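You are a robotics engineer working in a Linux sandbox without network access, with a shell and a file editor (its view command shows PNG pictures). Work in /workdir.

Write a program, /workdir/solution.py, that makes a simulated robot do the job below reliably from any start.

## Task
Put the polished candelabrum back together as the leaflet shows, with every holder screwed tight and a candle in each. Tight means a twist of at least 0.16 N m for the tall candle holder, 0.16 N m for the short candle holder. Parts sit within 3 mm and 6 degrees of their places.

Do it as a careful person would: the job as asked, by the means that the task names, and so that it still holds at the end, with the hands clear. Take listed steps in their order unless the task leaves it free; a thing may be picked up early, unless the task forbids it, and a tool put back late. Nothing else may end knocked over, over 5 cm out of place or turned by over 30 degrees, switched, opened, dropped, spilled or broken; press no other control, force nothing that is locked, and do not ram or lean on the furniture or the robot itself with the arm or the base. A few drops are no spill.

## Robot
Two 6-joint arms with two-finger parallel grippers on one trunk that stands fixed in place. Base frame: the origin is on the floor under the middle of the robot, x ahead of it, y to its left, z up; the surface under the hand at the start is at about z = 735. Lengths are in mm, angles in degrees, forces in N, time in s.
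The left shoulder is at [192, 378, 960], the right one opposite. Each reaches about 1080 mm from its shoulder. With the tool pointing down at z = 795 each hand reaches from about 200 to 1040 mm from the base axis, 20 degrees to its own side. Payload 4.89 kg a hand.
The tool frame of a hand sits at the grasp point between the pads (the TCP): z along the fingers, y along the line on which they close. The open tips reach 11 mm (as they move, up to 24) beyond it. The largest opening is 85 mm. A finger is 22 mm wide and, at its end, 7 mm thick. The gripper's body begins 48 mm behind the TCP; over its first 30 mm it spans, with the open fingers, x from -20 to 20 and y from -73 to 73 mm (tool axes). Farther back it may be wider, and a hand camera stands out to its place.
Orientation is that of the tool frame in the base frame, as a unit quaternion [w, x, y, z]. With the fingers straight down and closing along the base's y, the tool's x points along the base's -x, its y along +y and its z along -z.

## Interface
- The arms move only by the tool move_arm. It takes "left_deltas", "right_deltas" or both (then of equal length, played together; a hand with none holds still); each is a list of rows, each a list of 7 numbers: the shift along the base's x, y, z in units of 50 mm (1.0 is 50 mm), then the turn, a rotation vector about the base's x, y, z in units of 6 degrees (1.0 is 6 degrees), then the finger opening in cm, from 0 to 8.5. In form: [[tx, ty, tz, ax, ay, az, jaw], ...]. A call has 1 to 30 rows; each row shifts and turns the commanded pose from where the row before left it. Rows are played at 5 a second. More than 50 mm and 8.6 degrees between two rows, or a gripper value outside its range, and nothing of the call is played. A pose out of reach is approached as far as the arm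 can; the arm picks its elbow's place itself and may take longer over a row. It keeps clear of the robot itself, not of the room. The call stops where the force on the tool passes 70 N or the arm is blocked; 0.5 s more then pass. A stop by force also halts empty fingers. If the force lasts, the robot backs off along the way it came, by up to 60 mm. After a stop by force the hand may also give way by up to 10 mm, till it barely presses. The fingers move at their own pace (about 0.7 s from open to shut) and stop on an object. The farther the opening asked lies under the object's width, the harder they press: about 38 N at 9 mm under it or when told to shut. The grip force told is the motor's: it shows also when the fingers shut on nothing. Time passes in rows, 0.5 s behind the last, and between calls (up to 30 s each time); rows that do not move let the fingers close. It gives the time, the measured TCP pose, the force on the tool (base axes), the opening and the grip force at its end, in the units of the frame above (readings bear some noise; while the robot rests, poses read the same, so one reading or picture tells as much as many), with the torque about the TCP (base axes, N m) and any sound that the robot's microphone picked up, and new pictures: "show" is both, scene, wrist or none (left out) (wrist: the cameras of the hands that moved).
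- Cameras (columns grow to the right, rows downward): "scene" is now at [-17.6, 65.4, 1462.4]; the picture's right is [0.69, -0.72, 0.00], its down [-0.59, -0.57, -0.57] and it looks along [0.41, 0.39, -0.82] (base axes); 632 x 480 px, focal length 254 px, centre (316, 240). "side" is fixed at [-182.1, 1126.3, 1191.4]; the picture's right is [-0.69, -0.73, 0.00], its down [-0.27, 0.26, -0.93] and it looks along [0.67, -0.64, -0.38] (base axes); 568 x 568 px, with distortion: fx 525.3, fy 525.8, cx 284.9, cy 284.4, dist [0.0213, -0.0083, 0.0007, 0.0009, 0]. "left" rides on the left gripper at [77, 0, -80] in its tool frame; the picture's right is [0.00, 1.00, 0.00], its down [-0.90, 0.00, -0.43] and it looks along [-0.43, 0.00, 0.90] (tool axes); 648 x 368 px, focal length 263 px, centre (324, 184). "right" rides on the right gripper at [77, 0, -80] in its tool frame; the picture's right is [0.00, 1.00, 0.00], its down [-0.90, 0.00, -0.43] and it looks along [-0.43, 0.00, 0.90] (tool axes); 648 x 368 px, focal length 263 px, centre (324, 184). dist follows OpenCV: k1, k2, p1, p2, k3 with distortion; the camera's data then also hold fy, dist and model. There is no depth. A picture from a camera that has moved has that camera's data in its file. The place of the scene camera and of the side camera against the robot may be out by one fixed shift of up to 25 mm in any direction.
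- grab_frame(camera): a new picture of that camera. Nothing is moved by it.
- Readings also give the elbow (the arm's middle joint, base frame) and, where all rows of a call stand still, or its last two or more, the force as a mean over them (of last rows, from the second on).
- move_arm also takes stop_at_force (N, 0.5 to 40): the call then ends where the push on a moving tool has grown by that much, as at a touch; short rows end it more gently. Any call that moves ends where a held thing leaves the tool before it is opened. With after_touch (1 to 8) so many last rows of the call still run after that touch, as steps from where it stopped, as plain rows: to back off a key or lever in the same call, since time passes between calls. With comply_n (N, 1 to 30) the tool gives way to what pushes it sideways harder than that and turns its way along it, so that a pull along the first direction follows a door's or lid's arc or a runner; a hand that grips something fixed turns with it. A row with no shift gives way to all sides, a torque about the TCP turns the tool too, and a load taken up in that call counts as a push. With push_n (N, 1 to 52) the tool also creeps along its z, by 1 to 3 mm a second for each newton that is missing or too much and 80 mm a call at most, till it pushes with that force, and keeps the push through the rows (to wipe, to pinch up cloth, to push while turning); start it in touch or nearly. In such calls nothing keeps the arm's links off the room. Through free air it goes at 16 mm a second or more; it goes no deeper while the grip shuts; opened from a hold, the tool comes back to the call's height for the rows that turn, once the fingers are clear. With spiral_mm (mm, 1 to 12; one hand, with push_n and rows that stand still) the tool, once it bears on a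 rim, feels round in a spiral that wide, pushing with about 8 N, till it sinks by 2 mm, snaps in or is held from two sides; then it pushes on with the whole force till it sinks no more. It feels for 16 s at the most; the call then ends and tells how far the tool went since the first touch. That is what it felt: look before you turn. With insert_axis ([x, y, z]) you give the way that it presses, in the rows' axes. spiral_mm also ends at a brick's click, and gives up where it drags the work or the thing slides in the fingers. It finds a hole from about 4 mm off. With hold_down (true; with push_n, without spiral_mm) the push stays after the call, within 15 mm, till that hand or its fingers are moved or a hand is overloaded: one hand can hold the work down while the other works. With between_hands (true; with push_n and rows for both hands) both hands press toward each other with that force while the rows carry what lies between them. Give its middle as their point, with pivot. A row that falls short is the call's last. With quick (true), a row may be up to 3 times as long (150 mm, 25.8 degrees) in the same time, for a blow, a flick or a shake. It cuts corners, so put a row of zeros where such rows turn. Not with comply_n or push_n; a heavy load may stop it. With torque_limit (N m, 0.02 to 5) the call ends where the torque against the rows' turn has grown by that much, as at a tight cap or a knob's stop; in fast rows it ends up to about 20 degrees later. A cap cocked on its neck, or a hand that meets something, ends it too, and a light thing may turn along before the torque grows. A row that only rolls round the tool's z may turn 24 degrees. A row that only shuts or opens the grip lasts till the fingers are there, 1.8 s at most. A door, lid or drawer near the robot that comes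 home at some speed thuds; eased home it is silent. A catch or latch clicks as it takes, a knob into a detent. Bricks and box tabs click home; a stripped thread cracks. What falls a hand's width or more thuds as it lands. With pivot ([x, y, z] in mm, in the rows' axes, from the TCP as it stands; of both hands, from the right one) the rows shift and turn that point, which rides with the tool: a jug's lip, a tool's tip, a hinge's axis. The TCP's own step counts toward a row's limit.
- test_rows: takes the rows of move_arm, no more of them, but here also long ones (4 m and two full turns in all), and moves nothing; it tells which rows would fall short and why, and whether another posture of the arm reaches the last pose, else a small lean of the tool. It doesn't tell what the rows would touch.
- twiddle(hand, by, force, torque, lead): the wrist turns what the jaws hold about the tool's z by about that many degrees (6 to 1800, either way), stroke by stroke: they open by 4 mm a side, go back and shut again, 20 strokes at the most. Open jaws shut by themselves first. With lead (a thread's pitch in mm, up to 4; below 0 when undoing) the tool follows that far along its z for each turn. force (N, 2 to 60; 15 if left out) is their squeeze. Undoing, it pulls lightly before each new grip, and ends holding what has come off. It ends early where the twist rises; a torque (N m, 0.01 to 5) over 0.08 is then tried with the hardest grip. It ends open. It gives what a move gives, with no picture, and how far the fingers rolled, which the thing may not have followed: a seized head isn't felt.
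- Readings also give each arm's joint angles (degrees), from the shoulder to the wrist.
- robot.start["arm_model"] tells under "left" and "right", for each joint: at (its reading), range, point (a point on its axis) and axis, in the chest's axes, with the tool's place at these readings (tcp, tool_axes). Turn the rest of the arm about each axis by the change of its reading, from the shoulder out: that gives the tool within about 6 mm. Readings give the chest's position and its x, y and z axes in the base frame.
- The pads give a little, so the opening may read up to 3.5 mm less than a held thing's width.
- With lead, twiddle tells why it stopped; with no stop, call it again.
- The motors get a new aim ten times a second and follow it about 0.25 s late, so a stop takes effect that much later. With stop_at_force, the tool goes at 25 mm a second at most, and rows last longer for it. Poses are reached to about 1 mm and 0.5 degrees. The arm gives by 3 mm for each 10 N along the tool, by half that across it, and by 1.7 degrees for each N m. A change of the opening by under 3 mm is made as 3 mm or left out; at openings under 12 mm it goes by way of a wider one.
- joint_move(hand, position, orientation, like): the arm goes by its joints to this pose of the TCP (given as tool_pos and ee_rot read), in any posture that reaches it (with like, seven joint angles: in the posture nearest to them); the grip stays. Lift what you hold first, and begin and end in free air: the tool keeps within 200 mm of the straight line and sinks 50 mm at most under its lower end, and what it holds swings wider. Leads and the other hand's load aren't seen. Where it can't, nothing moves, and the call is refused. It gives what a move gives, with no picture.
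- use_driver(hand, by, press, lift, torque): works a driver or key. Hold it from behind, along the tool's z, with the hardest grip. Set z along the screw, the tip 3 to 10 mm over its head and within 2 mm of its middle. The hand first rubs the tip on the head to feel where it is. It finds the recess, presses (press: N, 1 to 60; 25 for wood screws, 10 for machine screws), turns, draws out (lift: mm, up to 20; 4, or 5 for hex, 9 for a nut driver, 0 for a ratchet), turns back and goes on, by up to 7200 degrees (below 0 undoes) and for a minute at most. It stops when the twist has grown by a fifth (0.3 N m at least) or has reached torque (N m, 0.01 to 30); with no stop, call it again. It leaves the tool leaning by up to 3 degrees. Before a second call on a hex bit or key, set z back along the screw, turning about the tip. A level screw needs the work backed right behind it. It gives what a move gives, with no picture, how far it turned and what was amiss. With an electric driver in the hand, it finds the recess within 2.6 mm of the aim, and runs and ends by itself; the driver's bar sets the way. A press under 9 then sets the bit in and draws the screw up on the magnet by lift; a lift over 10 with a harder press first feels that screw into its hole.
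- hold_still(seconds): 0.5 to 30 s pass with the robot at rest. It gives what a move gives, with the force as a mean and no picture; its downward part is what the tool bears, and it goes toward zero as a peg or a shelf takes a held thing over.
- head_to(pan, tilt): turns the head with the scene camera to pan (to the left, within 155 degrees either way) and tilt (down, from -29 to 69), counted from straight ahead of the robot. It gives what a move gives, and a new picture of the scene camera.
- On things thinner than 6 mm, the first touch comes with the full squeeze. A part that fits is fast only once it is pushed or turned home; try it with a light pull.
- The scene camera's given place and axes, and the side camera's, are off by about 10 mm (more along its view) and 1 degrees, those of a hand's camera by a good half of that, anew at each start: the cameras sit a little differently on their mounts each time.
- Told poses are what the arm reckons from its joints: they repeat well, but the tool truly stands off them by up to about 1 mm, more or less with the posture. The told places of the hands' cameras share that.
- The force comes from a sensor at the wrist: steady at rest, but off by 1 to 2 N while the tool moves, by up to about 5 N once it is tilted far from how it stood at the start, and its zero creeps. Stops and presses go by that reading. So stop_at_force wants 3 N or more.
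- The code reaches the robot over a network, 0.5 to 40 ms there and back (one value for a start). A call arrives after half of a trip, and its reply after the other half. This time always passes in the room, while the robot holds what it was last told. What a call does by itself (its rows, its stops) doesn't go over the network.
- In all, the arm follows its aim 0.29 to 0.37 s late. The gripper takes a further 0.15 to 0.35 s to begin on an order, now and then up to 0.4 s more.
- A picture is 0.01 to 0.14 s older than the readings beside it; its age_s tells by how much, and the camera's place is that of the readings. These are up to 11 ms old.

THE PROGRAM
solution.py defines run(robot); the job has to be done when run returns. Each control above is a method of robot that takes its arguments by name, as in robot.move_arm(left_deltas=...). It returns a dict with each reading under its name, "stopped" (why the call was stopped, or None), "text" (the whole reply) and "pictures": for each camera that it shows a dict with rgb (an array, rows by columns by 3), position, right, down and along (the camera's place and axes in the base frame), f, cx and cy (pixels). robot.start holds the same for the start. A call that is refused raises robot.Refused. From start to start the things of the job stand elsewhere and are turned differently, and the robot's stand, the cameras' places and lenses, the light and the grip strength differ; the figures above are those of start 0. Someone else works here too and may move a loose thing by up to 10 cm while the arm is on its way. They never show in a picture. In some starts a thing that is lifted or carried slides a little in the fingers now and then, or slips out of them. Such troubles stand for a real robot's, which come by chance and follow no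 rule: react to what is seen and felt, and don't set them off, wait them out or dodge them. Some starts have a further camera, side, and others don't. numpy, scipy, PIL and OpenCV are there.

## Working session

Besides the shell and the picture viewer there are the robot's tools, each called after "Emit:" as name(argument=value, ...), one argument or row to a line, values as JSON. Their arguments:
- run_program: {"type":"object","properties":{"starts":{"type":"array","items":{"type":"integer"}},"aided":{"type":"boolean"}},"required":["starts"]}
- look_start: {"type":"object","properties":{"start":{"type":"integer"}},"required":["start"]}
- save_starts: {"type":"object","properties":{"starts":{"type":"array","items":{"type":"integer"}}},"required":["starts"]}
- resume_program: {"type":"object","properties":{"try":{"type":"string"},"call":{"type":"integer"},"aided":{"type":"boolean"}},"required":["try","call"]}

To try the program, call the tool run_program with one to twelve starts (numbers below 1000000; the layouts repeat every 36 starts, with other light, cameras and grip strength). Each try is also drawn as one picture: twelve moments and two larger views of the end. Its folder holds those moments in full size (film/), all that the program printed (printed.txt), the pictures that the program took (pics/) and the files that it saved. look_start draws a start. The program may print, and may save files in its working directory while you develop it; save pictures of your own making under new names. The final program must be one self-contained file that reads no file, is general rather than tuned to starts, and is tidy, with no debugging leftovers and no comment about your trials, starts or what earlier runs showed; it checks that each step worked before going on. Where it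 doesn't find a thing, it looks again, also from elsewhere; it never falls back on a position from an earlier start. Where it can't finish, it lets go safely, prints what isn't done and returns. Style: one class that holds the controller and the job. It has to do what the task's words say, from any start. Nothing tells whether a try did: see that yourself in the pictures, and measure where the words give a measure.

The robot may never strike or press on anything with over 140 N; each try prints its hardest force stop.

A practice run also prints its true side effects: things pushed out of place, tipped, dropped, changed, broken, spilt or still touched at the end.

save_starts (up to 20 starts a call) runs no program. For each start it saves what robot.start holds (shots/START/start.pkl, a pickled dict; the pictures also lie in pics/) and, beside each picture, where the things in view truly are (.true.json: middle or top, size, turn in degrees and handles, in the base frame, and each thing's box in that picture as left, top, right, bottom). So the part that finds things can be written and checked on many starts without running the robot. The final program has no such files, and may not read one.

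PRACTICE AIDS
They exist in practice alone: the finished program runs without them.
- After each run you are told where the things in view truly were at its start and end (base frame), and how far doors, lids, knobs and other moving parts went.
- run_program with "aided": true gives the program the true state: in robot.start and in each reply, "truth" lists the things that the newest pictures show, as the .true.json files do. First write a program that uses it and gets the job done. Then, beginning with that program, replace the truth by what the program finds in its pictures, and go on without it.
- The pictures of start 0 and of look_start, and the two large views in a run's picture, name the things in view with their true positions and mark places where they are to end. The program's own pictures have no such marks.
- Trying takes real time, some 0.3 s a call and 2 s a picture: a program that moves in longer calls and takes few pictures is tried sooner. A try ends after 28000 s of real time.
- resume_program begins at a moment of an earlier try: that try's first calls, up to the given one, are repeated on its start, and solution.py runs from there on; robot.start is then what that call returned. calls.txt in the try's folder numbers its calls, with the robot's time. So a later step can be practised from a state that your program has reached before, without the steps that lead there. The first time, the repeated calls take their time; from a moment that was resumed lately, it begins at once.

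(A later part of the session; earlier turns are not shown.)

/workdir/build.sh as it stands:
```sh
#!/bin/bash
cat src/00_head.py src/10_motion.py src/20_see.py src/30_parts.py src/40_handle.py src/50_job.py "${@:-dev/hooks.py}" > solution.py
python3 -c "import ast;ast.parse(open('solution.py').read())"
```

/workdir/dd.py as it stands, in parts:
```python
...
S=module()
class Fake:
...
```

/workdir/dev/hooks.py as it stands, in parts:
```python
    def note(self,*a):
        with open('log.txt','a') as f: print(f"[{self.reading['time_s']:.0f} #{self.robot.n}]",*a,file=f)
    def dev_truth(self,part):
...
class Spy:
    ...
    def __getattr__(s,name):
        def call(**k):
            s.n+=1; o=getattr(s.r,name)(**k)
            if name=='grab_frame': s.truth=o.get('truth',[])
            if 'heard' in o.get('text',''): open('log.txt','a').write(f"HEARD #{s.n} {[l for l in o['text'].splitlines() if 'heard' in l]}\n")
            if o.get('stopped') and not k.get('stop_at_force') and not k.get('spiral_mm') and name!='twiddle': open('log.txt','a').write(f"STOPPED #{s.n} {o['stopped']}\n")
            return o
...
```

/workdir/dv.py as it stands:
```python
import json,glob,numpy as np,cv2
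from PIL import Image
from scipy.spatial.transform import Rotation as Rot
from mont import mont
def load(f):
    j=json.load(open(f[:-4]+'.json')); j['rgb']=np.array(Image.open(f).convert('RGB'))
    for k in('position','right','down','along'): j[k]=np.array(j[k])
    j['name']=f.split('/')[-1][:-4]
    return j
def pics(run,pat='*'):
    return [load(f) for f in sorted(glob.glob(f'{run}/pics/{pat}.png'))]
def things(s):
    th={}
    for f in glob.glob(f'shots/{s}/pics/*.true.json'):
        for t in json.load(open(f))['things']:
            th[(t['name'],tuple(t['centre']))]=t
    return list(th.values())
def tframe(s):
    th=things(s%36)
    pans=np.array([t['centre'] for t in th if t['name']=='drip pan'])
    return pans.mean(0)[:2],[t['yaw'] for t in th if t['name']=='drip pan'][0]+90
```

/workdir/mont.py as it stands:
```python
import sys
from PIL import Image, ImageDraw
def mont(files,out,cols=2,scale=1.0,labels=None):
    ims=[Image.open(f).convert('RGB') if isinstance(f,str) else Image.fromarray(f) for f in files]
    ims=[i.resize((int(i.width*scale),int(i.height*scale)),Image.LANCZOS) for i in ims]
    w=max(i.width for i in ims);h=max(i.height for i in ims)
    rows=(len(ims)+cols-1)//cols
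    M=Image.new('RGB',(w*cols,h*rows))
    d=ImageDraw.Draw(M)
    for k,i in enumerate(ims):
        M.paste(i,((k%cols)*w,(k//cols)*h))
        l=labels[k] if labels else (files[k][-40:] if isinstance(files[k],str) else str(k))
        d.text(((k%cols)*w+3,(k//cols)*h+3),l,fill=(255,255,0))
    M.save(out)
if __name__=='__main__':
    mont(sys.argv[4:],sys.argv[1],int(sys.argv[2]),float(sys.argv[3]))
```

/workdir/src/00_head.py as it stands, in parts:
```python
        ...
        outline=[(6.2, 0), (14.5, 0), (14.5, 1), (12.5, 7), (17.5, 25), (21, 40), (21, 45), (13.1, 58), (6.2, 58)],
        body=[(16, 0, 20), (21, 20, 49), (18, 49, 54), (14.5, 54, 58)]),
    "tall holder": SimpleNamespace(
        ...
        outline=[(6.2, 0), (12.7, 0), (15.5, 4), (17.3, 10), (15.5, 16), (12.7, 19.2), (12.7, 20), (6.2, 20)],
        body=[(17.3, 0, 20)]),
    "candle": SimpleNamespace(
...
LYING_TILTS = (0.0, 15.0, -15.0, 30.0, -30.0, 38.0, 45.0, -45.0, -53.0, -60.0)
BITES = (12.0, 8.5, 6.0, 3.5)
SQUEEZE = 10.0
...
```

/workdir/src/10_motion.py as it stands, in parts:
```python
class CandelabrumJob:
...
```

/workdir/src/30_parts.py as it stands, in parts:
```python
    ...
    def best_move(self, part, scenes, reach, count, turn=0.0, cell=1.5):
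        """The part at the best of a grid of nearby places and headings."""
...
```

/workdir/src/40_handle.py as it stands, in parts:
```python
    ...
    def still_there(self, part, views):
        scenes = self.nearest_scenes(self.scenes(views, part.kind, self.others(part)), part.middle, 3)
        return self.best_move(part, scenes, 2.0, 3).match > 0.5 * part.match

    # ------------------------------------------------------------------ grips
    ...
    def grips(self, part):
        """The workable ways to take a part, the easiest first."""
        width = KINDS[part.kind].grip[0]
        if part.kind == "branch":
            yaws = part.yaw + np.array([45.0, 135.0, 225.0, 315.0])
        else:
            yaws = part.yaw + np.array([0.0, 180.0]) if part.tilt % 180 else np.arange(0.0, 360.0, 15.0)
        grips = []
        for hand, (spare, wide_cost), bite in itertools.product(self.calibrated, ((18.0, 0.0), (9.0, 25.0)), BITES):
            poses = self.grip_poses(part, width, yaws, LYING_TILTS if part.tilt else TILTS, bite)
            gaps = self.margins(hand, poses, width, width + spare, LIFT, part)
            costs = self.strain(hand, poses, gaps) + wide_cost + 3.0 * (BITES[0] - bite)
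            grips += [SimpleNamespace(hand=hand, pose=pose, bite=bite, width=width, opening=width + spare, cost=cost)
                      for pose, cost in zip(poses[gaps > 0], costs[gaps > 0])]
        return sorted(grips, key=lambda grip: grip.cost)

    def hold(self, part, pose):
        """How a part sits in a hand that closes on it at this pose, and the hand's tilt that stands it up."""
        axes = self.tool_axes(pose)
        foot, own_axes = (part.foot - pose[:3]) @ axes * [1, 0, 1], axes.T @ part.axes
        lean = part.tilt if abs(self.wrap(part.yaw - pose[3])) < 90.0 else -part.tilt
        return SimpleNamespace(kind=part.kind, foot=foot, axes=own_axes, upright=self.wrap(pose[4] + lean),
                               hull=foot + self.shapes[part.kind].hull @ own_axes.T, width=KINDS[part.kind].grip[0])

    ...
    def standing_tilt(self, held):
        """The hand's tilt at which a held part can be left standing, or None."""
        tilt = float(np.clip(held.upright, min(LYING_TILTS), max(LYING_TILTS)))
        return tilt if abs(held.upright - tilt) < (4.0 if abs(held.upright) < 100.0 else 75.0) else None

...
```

Emit:
run_program(
  starts=[5],
  aided=true,
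)

```text
start 5: the program ran to its end; ended at 614 s after 291 calls; force stops 0; side effects: none; picture: runs/022_start5/film.png
truly, at the start (base frame, mm): fluted column middle [564.0, 11.0, 772.0], turned 80.0 degrees; round collar middle [920.0, -220.0, 745.0], turned 63.0 degrees; candelabrum branch middle [824.0, 207.0, 766.0], turned 104.0 degrees; drip pan middle [585.0, -238.0, 758.0], turned -90.0 degrees; drip pan middle [585.0, -323.0, 758.0], turned -90.0 degrees; drip pan middle [670.0, -238.0, 758.0], turned -90.0 degrees; drip pan middle [670.0, -323.0, 758.0], turned -90.0 degrees; ivory candle middle [800.0, -153.0, 793.0], turned -90.0 degrees; ivory candle middle [800.0, -213.0, 793.0], turned -90.0 degrees; ivory candle middle [800.0, -273.0, 793.0], turned -90.0 degrees; ivory candle middle [800.0, -333.0, 793.0], turned -90.0 degrees; ivory candle middle [800.0, -393.0, 793.0], turned -90.0 degrees; tall candle holder middle [586.0, -153.0, 757.0], turned -123.0 degrees; short candle holder middle [624.0, 99.0, 758.0], turned 81.0 degrees; short candle holder middle [637.0, 254.0, 758.0], turned 151.0 degrees; short candle holder middle [583.0, 332.0, 758.0], turned -121.0 degrees
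truly, at the end (base frame, mm): fluted column middle [675.0, -53.0, 802.0], turned 79.0 degrees; round collar middle [675.0, -53.0, 841.0], turned 78.0 degrees; candelabrum branch middle [675.0, -53.0, 858.0], turned 90.0 degrees; drip pan middle [585.0, -238.0, 758.0], turned -90.0 degrees; drip pan middle [585.0, -323.0, 758.0], turned -90.0 degrees; drip pan middle [670.0, -238.0, 758.0], turned -90.0 degrees; drip pan middle [670.0, -323.0, 758.0], turned -90.0 degrees; ivory candle middle [800.0, -153.0, 793.0], turned -90.0 degrees; ivory candle middle [800.0, -213.0, 793.0], turned -90.0 degrees; ivory candle middle [800.0, -273.0, 793.0], turned -90.0 degrees; ivory candle middle [800.0, -333.0, 793.0], turned -90.0 degrees; ivory candle middle [800.0, -393.0, 793.0], turned -90.0 degrees; tall candle holder middle [728.0, 146.0, 757.0], turned -16.0 degrees; short candle holder middle [624.0, 99.0, 758.0], turned 81.0 degrees; short candle holder middle [637.0, 254.0, 758.0], turned 151.0 degrees; short candle holder middle [583.0, 332.0, 758.0], turned -121.0 degrees
fitted 3 troubles 3 searches 0 spirals 1 heard 0 cpu 94
```

```bash
cd /workdir && tail -n +15 $(ls -d runs/*_start5 | tail -1)/log.txt | cut -c1-200
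```

```text
[157 #70] placed column [ 1.3 -1.9  0. ] 0.0 0.42
[157 #70] placed column [-27.  -1. 802.] t 0 y 90 d [0. 0. 0.] g 0 0 m 0.0 err [-0.2  1.   0. ] t0
[157 #70] ===== collar None
[170 #75] base [ 0.  -0.3  0. ] 0.0 0.79
[181 #79] inspect collar [ 218. -169.  745.] t 0 y 0 d [ 0.7 -0.2  0. ] g 271 453 m 0.51 err [-0.3  0.3  0. ] t0
[186 #82] exact collar [ 217. -169.  745.] t 0 y 0 d [-0.2  0.1  0. ] g 0 0 m 0.0 err [-0.5  0.4  0. ] t0
[191 #85] pick collar right [315.   0.] bite 3.5 open 52.3 cost 30 w 33.1 29.5 [ 0.  -0.5 -0.2]
[200 #89] hover right [-30.   0.] foot [ 0.4  0.  29.6] snap [ 0.5 -0.2  0. ] 0.66 err [-0.6 -0.  -0.4] t0
[204 #90]   touch True left 0.0 [0.  0.1] [-0.4, -0.5, 0.9]
[207 #93] placed collar [-0.6  0.5  0. ] 0.0 0.28
[207 #93] placed collar [-27.  -1. 841.] t 0 y 90 d [0. 0. 0.] g 0 0 m 0.0 err [-0.2 -0.3  0. ] t0
[207 #93] ===== branch None
[216 #97] base [-0.1  0.2  0. ] 0.0 0.72
[230 #102] inspect branch [122. 259. 767.] t 0 y 14 d [-0.7  0.   0. ] g 2272 2272 m 0.47 err [0.3 1.2 0.8] t0 yaw -0.4
[234 #105] exact branch [122. 260. 767.] t 0 y 14 d [-0.3  0.4  0. ] g 0 0 m 0.0 err [-0.   1.6  0.8] t0 yaw -0.4
[240 #108] pick branch left [329.   0.] bite 3.5 open 52.5 cost 26 w 34.1 32.7 [ 0.1 -0.1 -0.3]
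[248 #112] hover left [-45.   0.] foot [ 0.1 -0.  44. ] snap [-0.6 -0.2 -0. ] 0.19 err [0.9 1.5 0.2] t0 yaw -0.1
[251 #113]   touch True left 14.1 [ 0.6 -0.1] [0.6, 0.3, -4.2]
[262 #114]   spiral left -0.2 [ 1.3 -0.3] stopped in row 3 (left hand): it sank and bears again, or is held from two sides; the commanded pose is now the measured one
[265 #117] placed branch [ 1.3 -0.8  0. ] 0.0 0.31
[265 #117] placed branch [-27.  -1. 859.] t 0 y 90 d [0. 0. 0.] g 0 0 m 0.0 err [-0.3  0.9  0.8] t0 yaw -0.1
[265 #117] ===== tall holder None
[279 #122] base [0.1 0.1 0. ] 0.2 0.63
[288 #126] inspect tall holder [-117. -102.  757.] t 82 y -12 d [-0.2 -0.3  0. ] g 839 839 m 0.84 err [-1.2 -0.5 -0.4] t81
[294 #129] exact tall holder [-117. -102.  757.] t 82 y -12 d [0. 0. 0.] g 839 839 m 0.84 err [-1.2 -0.5 -0.4] t81
[299 #132] pick tall holder right [348.  30.] bite 8.5 open 48.5 cost 58 w 30.5 32.0 [0.1 0.3 0.1]
[316 #138] set down tall holder 82 [ 31. 196. 757.] [120.  45.] dz 7.6
[319 #140] TROUBLE no clear way for the right hand
[319 #140] ===== tall holder None
[329 #144] base [ 0.2 -0.1  0. ] -0.2 0.62
[344 #149] inspect tall holder [ 26. 198. 757.] t 82 y 121 d [-4.4  2.   0. ] g 669 669 m 0.69 err [ 0.4  0.8 -0.4] t82
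[350 #152] not there any more
[357 #156] inspect tall holder [ 26. 198. 757.] t 82 y 121 d [ 0. -0.  0.] g 719 719 m 0.72 err [ 0.4  0.8 -0.4] t82
[363 #159] not there any more
[370 #163] inspect tall holder [ 26. 198. 757.] t 82 y 122 d [-0.4  0.   0. ] g 721 721 m 0.71 err [-0.   0.8 -0.4] t82
[375 #166] not there any more
[382 #170] inspect tall holder [ 26. 198. 757.] t 82 y 122 d [0. 0. 0.] g 717 717 m 0.71 err [-0.   0.8 -0.4] t82
[388 #173] not there any more
[395 #177] inspect tall holder [ 26. 198. 757.] t 82 y 122 d [-0.3  0.   0. ] g 727 727 m 0.71 err [-0.3  0.8 -0.4] t82
[400 #180] not there any more
[408 #184] inspect tall holder [ 26. 198. 757.] t 82 y 122 d [0. 0. 0.] g 715 715 m 0.72 err [-0.3  0.8 -0.4] t82
[413 #187] not there any more
[420 #191] inspect tall holder [ 26. 198. 757.] t 82 y 122 d [0.5 0.  0. ] g 709 709 m 0.71 err [ 0.2  0.8 -0.4] t82
[426 #194] not there any more
[433 #198] inspect tall holder [ 26. 198. 757.] t 82 y 122 d [-0.2  0.   0. ] g 725 725 m 0.71 err [-0.   0.8 -0.4] t82
[438 #201] not there any more
[445 #205] inspect tall holder [ 26. 198. 757.] t 82 y 122 d [0.  0.3 0. ] g 694 694 m 0.7 err [-0.   1.1 -0.4] t82
[451 #208] not there any more
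[458 #212] inspect tall holder [ 26. 198. 757.] t 82 y 121 d [ 0.  -0.2  0. ] g 714 714 m 0.71 err [-0.   0.8 -0.4] t82
[464 #215] not there any more
[464 #215] TROUBLE no tall holder could be found and taken
[464 #215] ===== tall holder None
[478 #220] base [-0.8  0.1  0. ] 0.0 0.62
[493 #225] inspect tall holder [ 26. 198. 757.] t 82 y 122 d [0.  0.2 0. ] g 685 685 m 0.7 err [-0.   1.1 -0.4] t82
[498 #228] not there any more
[505 #232] inspect tall holder [ 26. 198. 757.] t 82 y 122 d [0. 0. 0.] g 686 686 m 0.7 err [-0.   1.1 -0.4] t82
[511 #235] not there any more
[518 #239] inspect tall holder [ 26. 198. 757.] t 82 y 122 d [ 0.  -0.3  0. ] g 721 721 m 0.72 err [-0.   0.8 -0.4] t82
[524 #242] not there any more
[531 #246] inspect tall holder [ 26. 198. 757.] t 82 y 121 d [ 0. -0.  0.] g 717 717 m 0.71 err [-0.   0.8 -0.4] t82
[536 #249] not there any more
[544 #253] inspect tall holder [ 26. 198. 757.] t 82 y 122 d [0. 0. 0.] g 724 724 m 0.71 err [-0.   0.8 -0.4] t82
[549 #256] not there any more
[556 #260] inspect tall holder [ 26. 198. 757.] t 82 y 122 d [0.  0.3 0. ] g 709 709 m 0.71 err [-0.   1.1 -0.4] t82
[563 #263] not there any more
[570 #267] inspect tall holder [ 26. 198. 757.] t 82 y 122 d [ 0.  -0.3  0. ] g 718 718 m 0.72 err [-0.   0.8 -0.4] t82
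[576 #270] not there any more
[583 #274] inspect tall holder [ 26. 198. 757.] t 82 y 122 d [0.  0.5 0. ] g 708 708 m 0.71 err [-0.   1.3 -0.4] t82
[589 #277] not there any more
[596 #281] inspect tall holder [ 26. 198. 757.] t 82 y 121 d [ 0.  -0.5  0. ] g 726 726 m 0.72 err [-0.   0.8 -0.4] t82
[601 #284] not there any more
[609 #288] inspect tall holder [ 26. 198. 757.] t 82 y 121 d [0. 0. 0.] g 710 710 m 0.71 err [-0.   0.8 -0.4] t82
[614 #291] not there any more
[614 #291] TROUBLE no tall holder could be found and taken
```

```bash
cd /workdir && R=$(ls -d runs/*_start5 | tail -1); ls $R/pics | grep png | tr '\n' ' '; python3 -c "
from dv import *
import sys
P={p['name'][:3]:p for p in pics('$R')}
mont([P[k]['rgb'][::-1,::-1] for k in ('059','070','089','093','112','117','129','152','149')],'v/a.png',3,.67,('059','070','089','093','112','117','129','152','149'))"
```

```text
000_left.png 000_right.png 000_scene.png 000_side.png 001_scene.png 005_scene.png 007_left.png 010_left.png 012_left.png 014_left.png 017_left.png 021_right.png 023_right.png 026_right.png 028_right.png 031_right.png 034_right.png 036_right.png 038_right.png 042_left.png 046_right.png 050_left.png 053_left.png 056_left.png 060_right.png 063_right.png 065_right.png 069_left.png 072_left.png 076_left.png 084_left.png 089_left.png 093_right.png 095_right.png 097_right.png 100_right.png 103_right.png 111_right.png 116_right.png 118_right.png 121_right.png 124_left.png 127_left.png 130_left.png 138_left.png 144_left.png 147_right.png 150_right.png 152_right.png 154_right.png 158_right.png 172_right.png 175_right.png 178_left.png 180_left.png 184_left.png 186_left.png 188_left.png 191_left.png 194_left.png 196_left.png 199_left.png 201_left.png 203_left.png 207_left.png 209_left.png 211_left.png 214_left.png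 216_left.png 218_left.png 222_left.png 224_left.png 226_left.png 229_left.png 231_left.png 234_left.png 237_left.png 239_left.png 241_left.png 244_left.png 246_left.png 249_left.png 252_left.png 255_right.png 257_right.png 261_left.png 263_left.png 266_left.png 268_left.png 270_left.png 274_left.png 276_left.png 278_left.png 281_left.png 283_left.png 285_left.png 288_left.png 291_left.png 293_left.png 296_left.png 298_left.png 300_left.png 303_left.png 305_left.png 308_left.png 311_left.png 313_left.png 315_left.png 318_left.png 320_left.png 322_left.png 326_left.png 328_left.png 330_left.png 333_left.png Traceback (most recent call last):
  File "<string>", line 5, in <module>
    mont([P[k]['rgb'][::-1,::-1] for k in ('059','070','089','093','112','117','129','152','149')],'v/a.png',3,.67,('059','070','089','093','112','117','129','152','149'))
          ~^^^
KeyError: '059'
```

View /workdir/v/a.png

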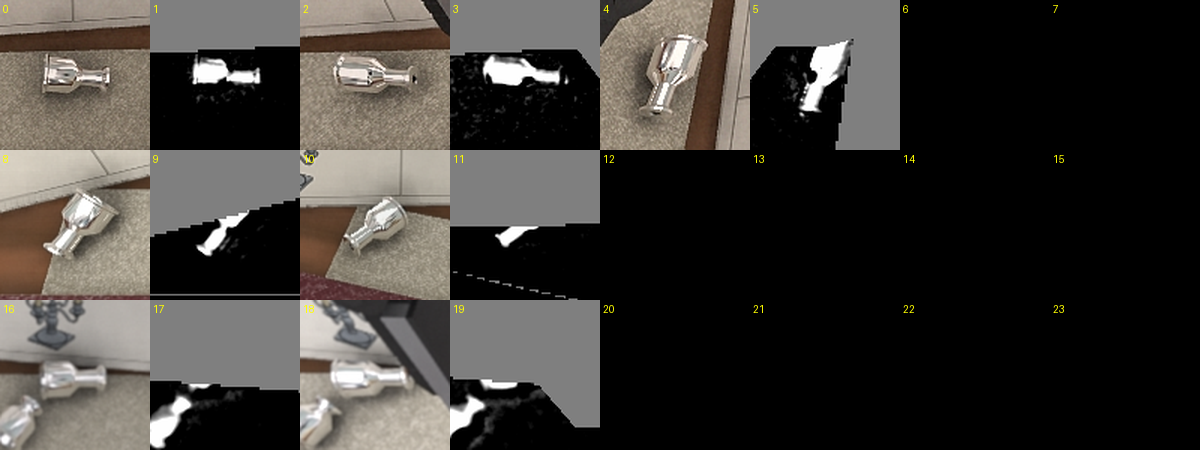

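```bash
cd /workdir && python3 - <<'EOF'
def rep(a,b):
    global s
    assert a in s,a
    s=s.replace(a,b)
s=open('dev/hooks.py').read()
rep('''#{self.robot.n}]",*a,file=f)''','''#{self.robot.n} p{self.robot.p-1}]",*a,file=f)
        if a[0]=='TROUBLE' or a[0]=='DUMP':
            import pickle,traceback,copy
            st={k:v for k,v in vars(self).items() if k not in('robot','shapes','dev_views')}
            st['reading']={k:v for k,v in self.reading.items() if k!='pictures'}
            st['parts']=[SimpleNamespace(**{k:v for k,v in vars(p).items() if k!='views'}) for p in self.parts]
            pickle.dump(st,open(f'state{self.robot.n}.pkl','wb'))
            if a[0]=='TROUBLE': open('log.txt','a').write('    '+'>'.join(f.name for f in traceback.extract_tb(a[1].__traceback__))+'\\n')''')
rep("s.n=0;","s.n=0; s.p=0;")
rep("if name=='grab_frame': s.truth=o.get('truth',[])","if name=='grab_frame': s.truth=o.get('truth',[]); s.p+=1")
open('dev/hooks.py','w').write(s)

s=open('src/00_head.py').read()
rep("(14.5, 54, 58)]","(15.5, 54, 56), (13.5, 56, 58)]")
rep("body=[(17.3, 0, 20)]","body=[(17.3, 0, 16), (15, 16, 18), (13, 18, 20)]")
rep("BITES = (12.0, 8.5, 6.0, 3.5)","BITES = {12.0: 0.0, 8.5: 8.0, 6.0: 25.0, 3.5: 70.0}")
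open('src/00_head.py','w').write(s)
s=open('src/40_handle.py').read()
rep("+ 3.0 * (BITES[0] - bite)","+ BITES[bite]")
rep("axes=own_axes, upright","axes=own_axes, tilt=part.tilt, upright")
rep("(4.0 if abs(held.upright) < 100.0 else 75.0)","(4.0 if held.tilt < 150.0 else 78.0)")
open('src/40_handle.py','w').write(s)
EOF
cat > pp.py <<'EOF'
# pp.py run cols scale idx... : pictures by order
import sys,glob
from dv import *
def rundir(n): return sorted(glob.glob(f'runs/*_start{n}'))[-1] if '/' not in str(n) else n
def files(run): return sorted([f for f in glob.glob(f'{run}/pics/*.png') if not f.split('/')[-1].startswith('000')],key=lambda f:int(f.split('/')[-1].split('_')[0]))
if __name__=='__main__':
    F=files(rundir(sys.argv[1])); I=[int(i) for i in sys.argv[4:]]
    mont([load(F[i])['rgb'][::-1,::-1] if 'scene' not in F[i] else load(F[i])['rgb'] for i in I],'v/a.png',int(sys.argv[2]),float(sys.argv[3]),[f'p{i}' for i in I])
EOF
python3 -c "
from pp import *
F=files(rundir(5)); print([(i,f.split('/')[-1][:3]) for i,f in enumerate(F)][20:56])"; python3 pp.py 5 3 .67 25 26 27 33 34 40 41 46 51
```

```text
[(20, '060'), (21, '063'), (22, '065'), (23, '069'), (24, '072'), (25, '076'), (26, '084'), (27, '089'), (28, '093'), (29, '095'), (30, '097'), (31, '100'), (32, '103'), (33, '111'), (34, '116'), (35, '118'), (36, '121'), (37, '124'), (38, '127'), (39, '130'), (40, '138'), (41, '144'), (42, '147'), (43, '150'), (44, '152'), (45, '154'), (46, '158'), (47, '172'), (48, '175'), (49, '178'), (50, '180'), (51, '184'), (52, '186'), (53, '188'), (54, '191'), (55, '194')]
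```

View /workdir/v/a.png

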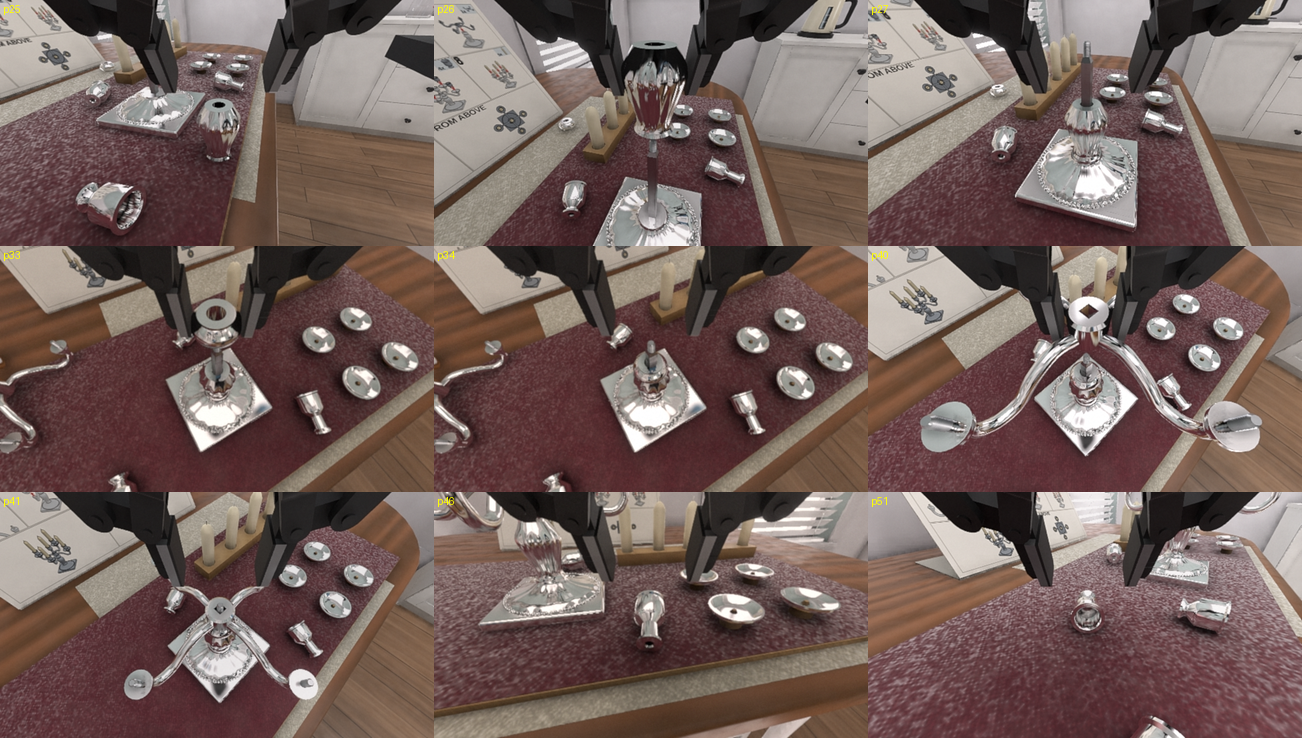

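```bash
cd /workdir && python3 - <<'EOF'
def rep(a,b):
    global s
    assert a in s,a
    s=s.replace(a,b)
s=open('src/40_handle.py').read()
rep('''        return self.best_move(part, scenes, 2.0, 3).match > 0.5 * part.match
''','''        here, near = self.best_move(part, scenes, 2.0, 3), self.best_move(part, scenes, 15.0, 11, cell=2.5)
        self.note('  still', part.kind, round(here.match, 2), round(near.match, 2))  #DEV
        return here.match > max(near.match - 0.3, -0.25)
''')
open('src/40_handle.py','w').write(s)
EOF
./build.sh
cat >> dd.py <<'EOF'
def state(n,call=None):
    from pp import rundir
    fs=sorted(glob.glob(rundir(n)+'/state*.pkl'),key=lambda f:int(f.split('state')[-1][:-4])); f=fs[0] if call is None else rundir(n)+f'/state{call}.pkl'
    J=S.CandelabrumJob(Fake(0)); vars(J).update(pickle.load(open(f,'rb'))); J.note=lambda *a:print(*a)
    for p in J.parts:
        if p.place: p.place=next(q for q in S.PLACES if (q.kind,q.arm)==(p.place.kind,p.place.arm))
    return J
S.CandelabrumJob.note=lambda s,*a:None
EOF
```

```text
(no output)
```

Emit:
run_program(
  starts=[5],
  aided=true,
)

```text
start 5: the program ran to its end; ended at 1436 s after 441 calls; force stops 0; side effects: none; picture: runs/023_start5/film.png
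truly, at the start (base frame, mm): fluted column middle [564.0, 11.0, 772.0], turned 80.0 degrees; round collar middle [920.0, -220.0, 745.0], turned 63.0 degrees; candelabrum branch middle [824.0, 207.0, 766.0], turned 104.0 degrees; drip pan middle [585.0, -238.0, 758.0], turned -90.0 degrees; drip pan middle [585.0, -323.0, 758.0], turned -90.0 degrees; drip pan middle [670.0, -238.0, 758.0], turned -90.0 degrees; drip pan middle [670.0, -323.0, 758.0], turned -90.0 degrees; ivory candle middle [800.0, -153.0, 793.0], turned -90.0 degrees; ivory candle middle [800.0, -213.0, 793.0], turned -90.0 degrees; ivory candle middle [800.0, -273.0, 793.0], turned -90.0 degrees; ivory candle middle [800.0, -333.0, 793.0], turned -90.0 degrees; ivory candle middle [800.0, -393.0, 793.0], turned -90.0 degrees; tall candle holder middle [586.0, -153.0, 757.0], turned -123.0 degrees; short candle holder middle [624.0, 99.0, 758.0], turned 81.0 degrees; short candle holder middle [637.0, 254.0, 758.0], turned 151.0 degrees; short candle holder middle [583.0, 332.0, 758.0], turned -121.0 degrees
truly, at the end (base frame, mm): fluted column middle [673.0, -53.0, 802.0], turned 80.0 degrees; round collar middle [673.0, -52.0, 841.0], turned 78.0 degrees; candelabrum branch middle [673.0, -52.0, 858.0], turned 90.0 degrees; drip pan middle [673.0, 40.0, 876.0], turned -105.0 degrees; drip pan middle [764.0, -53.0, 876.0], turned -90.0 degrees; drip pan middle [581.0, -53.0, 876.0], turned -90.0 degrees; drip pan middle [672.0, -144.0, 876.0], turned -91.0 degrees; ivory candle middle [800.0, -153.0, 793.0], turned -90.0 degrees; ivory candle middle [800.0, -213.0, 793.0], turned -90.0 degrees; ivory candle middle [800.0, -273.0, 793.0], turned -90.0 degrees; ivory candle middle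 [800.0, -333.0, 793.0], turned -90.0 degrees; ivory candle middle [800.0, -393.0, 793.0], turned -90.0 degrees; tall candle holder middle [673.0, -52.0, 901.0], turned 138.0 degrees; short candle holder middle [581.0, -52.0, 893.0], turned -73.0 degrees; short candle holder middle [765.0, -53.0, 893.0], turned -52.0 degrees; short candle holder middle [673.0, 40.0, 893.0], turned -102.0 degrees
fitted 11 troubles 3 searches 0 spirals 5 heard 0 cpu 118
```

```bash
cd /workdir && tail -n +16 $(ls -d runs/*_start5 | tail -1)/log.txt | cut -c1-170 | grep -v -e exact -e 'placed.* t 0'| head -120
```

```text
[156 #70 p27] placed column [ 0.5 -1.2  0. ] 0.0 0.42
[156 #70 p27] ===== collar None
[168 #75 p29] base [ 0.  -0.4  0. ] 0.2 0.79
[181 #80 p31] inspect collar [ 219. -168.  745.] t 0 y 0 d [-0.3 -0.3  0. ] g 134 297 m 0.25 err [-0.4  0.3  0. ] t0
[186 #83 p32]   still collar 0.62 0.47
[190 #86 p32] pick collar right [315.   0.] bite 8.5 open 52.3 cost 12 w 33.1 28.7 [ 0.1 -0.2  0.4]
[202 #91 p33] hover right [-30.   0.] foot [ 0.2  0.  25.2] snap [ 1.3 -0.1  0. ] 0.57 err [-0.8 -0.3  0.8] t0
[206 #92 p33]   touch True left 0.0 [0.7 0. ] [-0.5, -0.2, 0.9]
[209 #95 p34] placed collar [-0.3  0.4  0. ] 0.0 0.25
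[209 #95 p34] ===== branch None
[219 #99 p36] base [0.2 0.  0. ] 0.0 0.73
[233 #104 p38] inspect branch [123. 260. 767.] t 0 y 13 d [-0.5 -0.3  0. ] g 2337 2337 m 0.49 err [0.3 1.  0.8] t0 yaw 0.4
[237 #107 p39]   still branch 0.68 0.55
[242 #110 p39] pick branch left [329.   0.] bite 8.5 open 52.5 cost 9 w 34.1 31.6 [ 0.4 -0.6 -0.2]
[250 #114 p40] hover left [-45.   0.] foot [ 0.7  0.  39.1] snap [-1.   0.8 -0. ] 0.18 err [0.3 1.  0.1] t0 yaw 0.1
[253 #115 p40]   touch True left 16.4 [ 1.1 -0.2] [0.3, 2.4, -3.6]
[262 #116 p40]   spiral left -0.7 [0.2 0.6] stopped in row 3 (left hand): it sank and bears again, or is held from two sides; the commanded pose is now the measured one
[265 #119 p41] placed branch [0.2 0.5 0. ] -0.2 0.32
[265 #119 p41] ===== tall holder None
[280 #124 p43] base [0. 0. 0.] 0.5 0.63
[289 #128 p45] inspect tall holder [-116. -102.  757.] t 82 y -12 d [ 0.  -0.5  0. ] g 816 816 m 0.85 err [-1.4 -0.7 -0.4] t81
[295 #131 p46]   still tall holder 0.88 0.83
[300 #134 p46] pick tall holder right [348.  30.] bite 8.5 open 48.5 cost 61 w 30.5 33.1 [ 0.2 -0.   0.2]
[310 #139 p46] set down tall holder 82 [ -74. -359.  757.] [330.  30.] dz 1.8
[320 #145 p48] inspect tall holder [ -73. -359.  757.] t 82 y -31 d [ 0.9 -0.2  0. ] g 731 731 m 0.74 err [-0.3 -0.4  0.6] t83
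[326 #148 p49]   still tall holder 0.72 0.65
[331 #151 p49] pick tall holder right [329. -45.] bite 8.5 open 48.5 cost 44 w 29.5 30.2 [ 0.1 -0.1 -0. ]
[341 #156 p49] set down tall holder 0 [ -74. -359.  769.] [330.  37.] dz 0.2
[350 #162 p51] inspect tall holder [ -74. -358.  769.] t 0 y 0 d [0.  1.2 0. ] g 946 1090 m 0.81 err [-0.2  1.   0. ] t0
[356 #165 p52]   still tall holder 0.88 0.8
[362 #168 p52] pick tall holder right [330.   0.] bite 12.0 open 48.5 cost 0 w 29.5 35.5 [-0.3  0.4 -0.5]
[371 #172 p53] hover right [-30.   0.] foot [-0.4 -0.  52.2] snap [ 0.4 -1.9  0. ] 0.16 err [-0.6 -0.1 -0.2] t0
[372 #173 p53]   touch True left -0.3 [-0.6 -0.4] [-4.1, -0.8, 1.7]
[438 #174 p53]   twiddle None 1000.0 dz -3.2 44.4
[486 #175 p53]   twiddle the twist at the wrist rose to the torque asked for 459.0 dz -1.1 44.4
[488 #177 p53]   twist 0.01 0.28 [-0.2  0.  -0.1 -1.   0. ]
[491 #180 p54] placed tall holder [-0.6 -1.   0. ] 0.0 0.46
[491 #180 p54] ===== pan 0
[499 #184 p56] stud 0 shift [-1.8 -2.1  0. ] vs branch [-1.8 -2.1  0. ] 0.58
[507 #188 p58] inspect pan [-116. -270.  758.] t 0 y 0 d [0.5 0.5 0. ] g 1797 2119 m 0.85 err [-0.4  0.8  0. ] t0
[513 #191 p59]   still pan 0.91 0.82
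[519 #194 p59] pick pan right [330.   0.] bite 12.0 open 67.7 cost 0 w 49.7 32.0 [ 0.4 -0.3  0.1]
[529 #198 p60] hover right [-30.   0.] foot [ 0.5 -0.  18.2] snap [-0. -1.  0.] 0.36 err [-1.3  0.5 -0.3] t1
[531 #199 p60]   touch True left -0.4 [-0.6 -0.4] [0.1, 0.5, 0.3]
[534 #202 p61] placed pan [-1.4 -0.7  0. ] 0.0 0.67
[534 #202 p61] ===== pan 1
[548 #207 p63] stud 1 shift [ 2.1 -0.3  0. ] vs branch [ 2.1 -0.3  0. ] 0.62
[560 #212 p65] inspect pan [-117. -186.  758.] t 0 y 0 d [0.3 0.4 0. ] g 1807 2103 m 0.85 err [-0.6  0.4  0. ] t0
[566 #215 p66]   still pan 0.91 0.85
[572 #218 p66] pick pan right [345.   0.] bite 12.0 open 67.7 cost 0 w 48.0 35.6 [-0.4  0.4  0.3]
[583 #223 p67] hover right [-30.   0.] foot [-0.5 -0.  18.4] snap [ 0.5 -1.2 -0. ] 0.38 err [-1.1  0.4 -0.2] t1
[585 #224 p67]   touch True left 9.8 [-0.5 -0.4] [-2.1, -1.4, -0.9]
[588 #225 p67]   spiral left -0.4 [-1.1 -0.3] stopped in row 3 (right hand): it sank and bears again, or is held from two sides; the commanded pose is now the measured on
[591 #228 p68] placed pan [-1.5 -0.6  0. ] 0.0 0.62
[591 #228 p68] ===== pan 2
[602 #232 p70] stud 2 shift [0.3 0.5 0. ] vs branch [0.3 0.5 0. ] 0.62
[611 #236 p72] inspect pan [ -32. -185.  758.] t 0 y 0 d [0.5 0.5 0. ] g 1773 2089 m 0.84 err [-0.5  0.7  0. ] t0
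[616 #239 p73]   still pan 0.9 0.82
[621 #242 p73] pick pan right [330.   0.] bite 12.0 open 67.7 cost 0 w 49.7 30.8 [0.1 0.2 0.1]
[629 #246 p74] hover right [-30.   0.] foot [-0.  -0.  18.2] snap [ 0.1 -2.3  0. ] 0.44 err [-1.2  0.8  0. ] t1
[631 #247 p74]   touch True left -0.5 [-0.1  0.1] [-0.6, 0.9, 1.5]
[634 #250 p75] placed pan [-0.6 -1.1  0. ] 0.0 0.62
[634 #250 p75] ===== pan 3
[643 #254 p77] stud 3 shift [-2.2  0.4  0. ] vs branch [-2.2  0.4  0. ] 0.46
[651 #258 p79] inspect pan [ -32. -271.  758.] t 0 y 0 d [0.2 0.2 0. ] g 1778 2093 m 0.84 err [-0.5  0.3  0. ] t0
[657 #261 p80]   still pan 0.89 0.82
[662 #264 p80] pick pan right [330.   0.] bite 12.0 open 67.7 cost 0 w 49.7 32.0 [-0.2  0.4 -0.3]
[670 #268 p81] hover right [-30.   0.] foot [-0.3 -0.  17.8] snap [-0.  -1.5  0. ] 0.38 err [-0.9  0.1  0.2] t1
[672 #269 p81]   touch True left -0.4 [ 0.3 -0.1] [-0.8, 0.0, 1.0]
[675 #272 p82] placed pan [ 0.1 -0.3  0. ] 0.0 0.69
[675 #272 p82] ===== short holder 0
[685 #276 p84] stud 0 shift [-1. -0.  0.] vs branch [-2.8 -2.1  0. ] 0.72
[699 #281 p86] inspect short holder [-64. 307. 758.] t 87 y -108 d [0.3 0.2 0. ] g 624 620 m 0.69 err [-0.1  1.1 -0.1] t87
[706 #284 p87]   still short holder 0.43 0.39
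[712 #287 p87] pick short holder left [432.  30.] bite 8.5 open 48.5 cost 37 w 29.5 30.3 [0.2 0.2 0.3]
[723 #292 p87] set down short holder 0 [-89. 271. 762.] [330. -57.] dz 0.0
[733 #298 p89] inspect short holder [-89. 271. 762.] t 0 y 0 d [0.2 0.3 0. ] g 829 959 m 0.84 err [1.  1.1 0. ] t0
[739 #301 p90]   still short holder 0.91 0.81
[745 #304 p90] pick short holder left [300.   0.] bite 8.5 open 48.5 cost 8 w 29.5 34.8 [-0.6  0.2  0.5]
[754 #308 p91] hover left [-60.   0.] foot [-0.5  0.  42.7] snap [-0.5  0.5 -0. ] 0.27 err [-0.2  1.6 -0.5] t1
[756 #309 p91]   touch True left 3.5 [1.3 1. ] [4.2, 2.1, -1.8]
[763 #310 p91]   spiral left 1.2 [3.3 0.5] stopped in row 3 (left hand): it sank and bears again, or is held from two sides; the commanded pose is now the measured one
[829 #311 p91]   twiddle None 1020.0 dz -2.7 44.4
[878 #312 p91]   twiddle the twist at the wrist rose to the torque asked for 433.0 dz -0.7 44.4
[880 #314 p91]   twist 0.0 0.28 [ 0.2  0.  -0.1 -1.1  0.2]
[883 #317 p92] placed short holder [3.6 0.4 0. ] 0.0 0.43
[883 #317 p92] ===== short holder 1
[890 #321 p94] stud 1 shift [1.4 0.6 0. ] vs branch [3.5 0.3 0. ] 0.64
[900 #325 p96] inspect short holder [-118.  385.  758.] t 87 y 139 d [1.2 0.  0. ] g 581 577 m 0.66 err [-0.2  1.  -0.1] t87
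[907 #328 p97]   still short holder 0.35 0.31
[912 #331 p97] pick short holder left [319.  30.] bite 8.5 open 48.5 cost 34 w 29.5 29.6 [-0.4  0.1  0.3]
[922 #336 p97] set down short holder 0 [-74. 346. 762.] [330. -57.] dz 1.0
[932 #342 p99] inspect short holder [-75. 347. 762.] t 0 y 0 d [-0.4  1.2  0. ] g 808 929 m 0.82 err [0.4 1.  0. ] t0
[938 #345 p100]   still short holder 0.9 0.83
[944 #348 p100] pick short holder left [315.   0.] bite 8.5 open 48.5 cost 8 w 30.5 29.8 [ 0.5  0.4 -0.1]
[952 #352 p101] hover left [-45.   0.] foot [ 0.  -0.  42.1] snap [ 0.7 -0.   0. ] 0.35 err [0.6 1.1 0.2] t0
[954 #353 p101]   touch True left 4.4 [ 0.1 -0.1] [0.0, 1.1, 0.9]
[959 #354 p101]   spiral left 1.5 [-1.5 -0.2] stopped in row 3 (left hand): it sank and bears again, or is held from two sides; the commanded pose is now the measured one
[1027 #355 p101]   twiddle None 1030.0 dz -2.1 45.1
[1077 #356 p101]   twiddle the twist at the wrist rose to the torque asked for 465.0 dz -0.5 45.1
[1079 #358 p101]   twist 0.01 0.23 [ 0.1 -0.1 -0.1 -1.2 -0.1]
[1082 #361 p102] placed short holder [-2.  -0.5  0. ] 0.0 0.52
[1082 #361 p102] ===== short holder 2
[1095 #366 p104] stud 2 shift [-0.3  1.8  0. ] vs branch [0.  2.3 0. ] 0.66
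[1109 #371 p106] inspect short holder [-77. 151. 758.] t 87 y 179 d [ 0.4 -0.3  0. ] g 482 477 m 0.54 err [ 0.   0.1 -0.1] t87
[1116 #374 p107]   still short holder 0.3 0.27
[1121 #377 p107] pick short holder left [359.  30.] bite 8.5 open 48.5 cost 34 w 30.0 29.4 [-0.2  0.4 -0.1]
[1131 #382 p107] set down short holder 0 [-74. 346. 762.] [300. -57.] dz 1.2
[1142 #388 p109] inspect short holder [-75. 346. 762.] t 0 y 0 d [-0.4  0.   0. ] g 814 954 m 0.83 err [0.4 1.8 0. ] t0
[1148 #391 p110]   still short holder 0.92 0.83
[1153 #394 p110] pick short holder left [315.   0.] bite 8.5 open 48.5 cost 8 w 30.5 30.9 [0.6 0.6 0.2]
[1161 #398 p111] hover left [-45.   0.] foot [ 0.  -0.  42.4] snap [-0.1  0.6  0. ] 0.38 err [ 0.3  1.2 -0.3] t1
[1163 #399 p111]   touch True left 4.4 [0.7 0.3] [0.9, 2.3, 0.0]
[1181 #400 p111]   spiral left 0.4 [-0.4  0.3] None
[1248 #401 p111]   twiddle None 1040.0 dz -2.9 44.9
[1295 #402 p111]   twiddle the twist at the wrist rose to the torque asked for 434.0 dz -1.0 44.4
[1297 #404 p111]   twist 0.01 0.26 [ 0.2  0.  -0.1 -0.9  0.2]
[1300 #407 p112] placed short holder [-0.2 -0.5  0. ] 0.0 0.45
[1300 #407 p112] ===== short holder 3
[1314 #412 p114] stud 3 shift [-1.9  0.7  0. ] vs branch [-4.1  1.1  0. ] 0.61
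```

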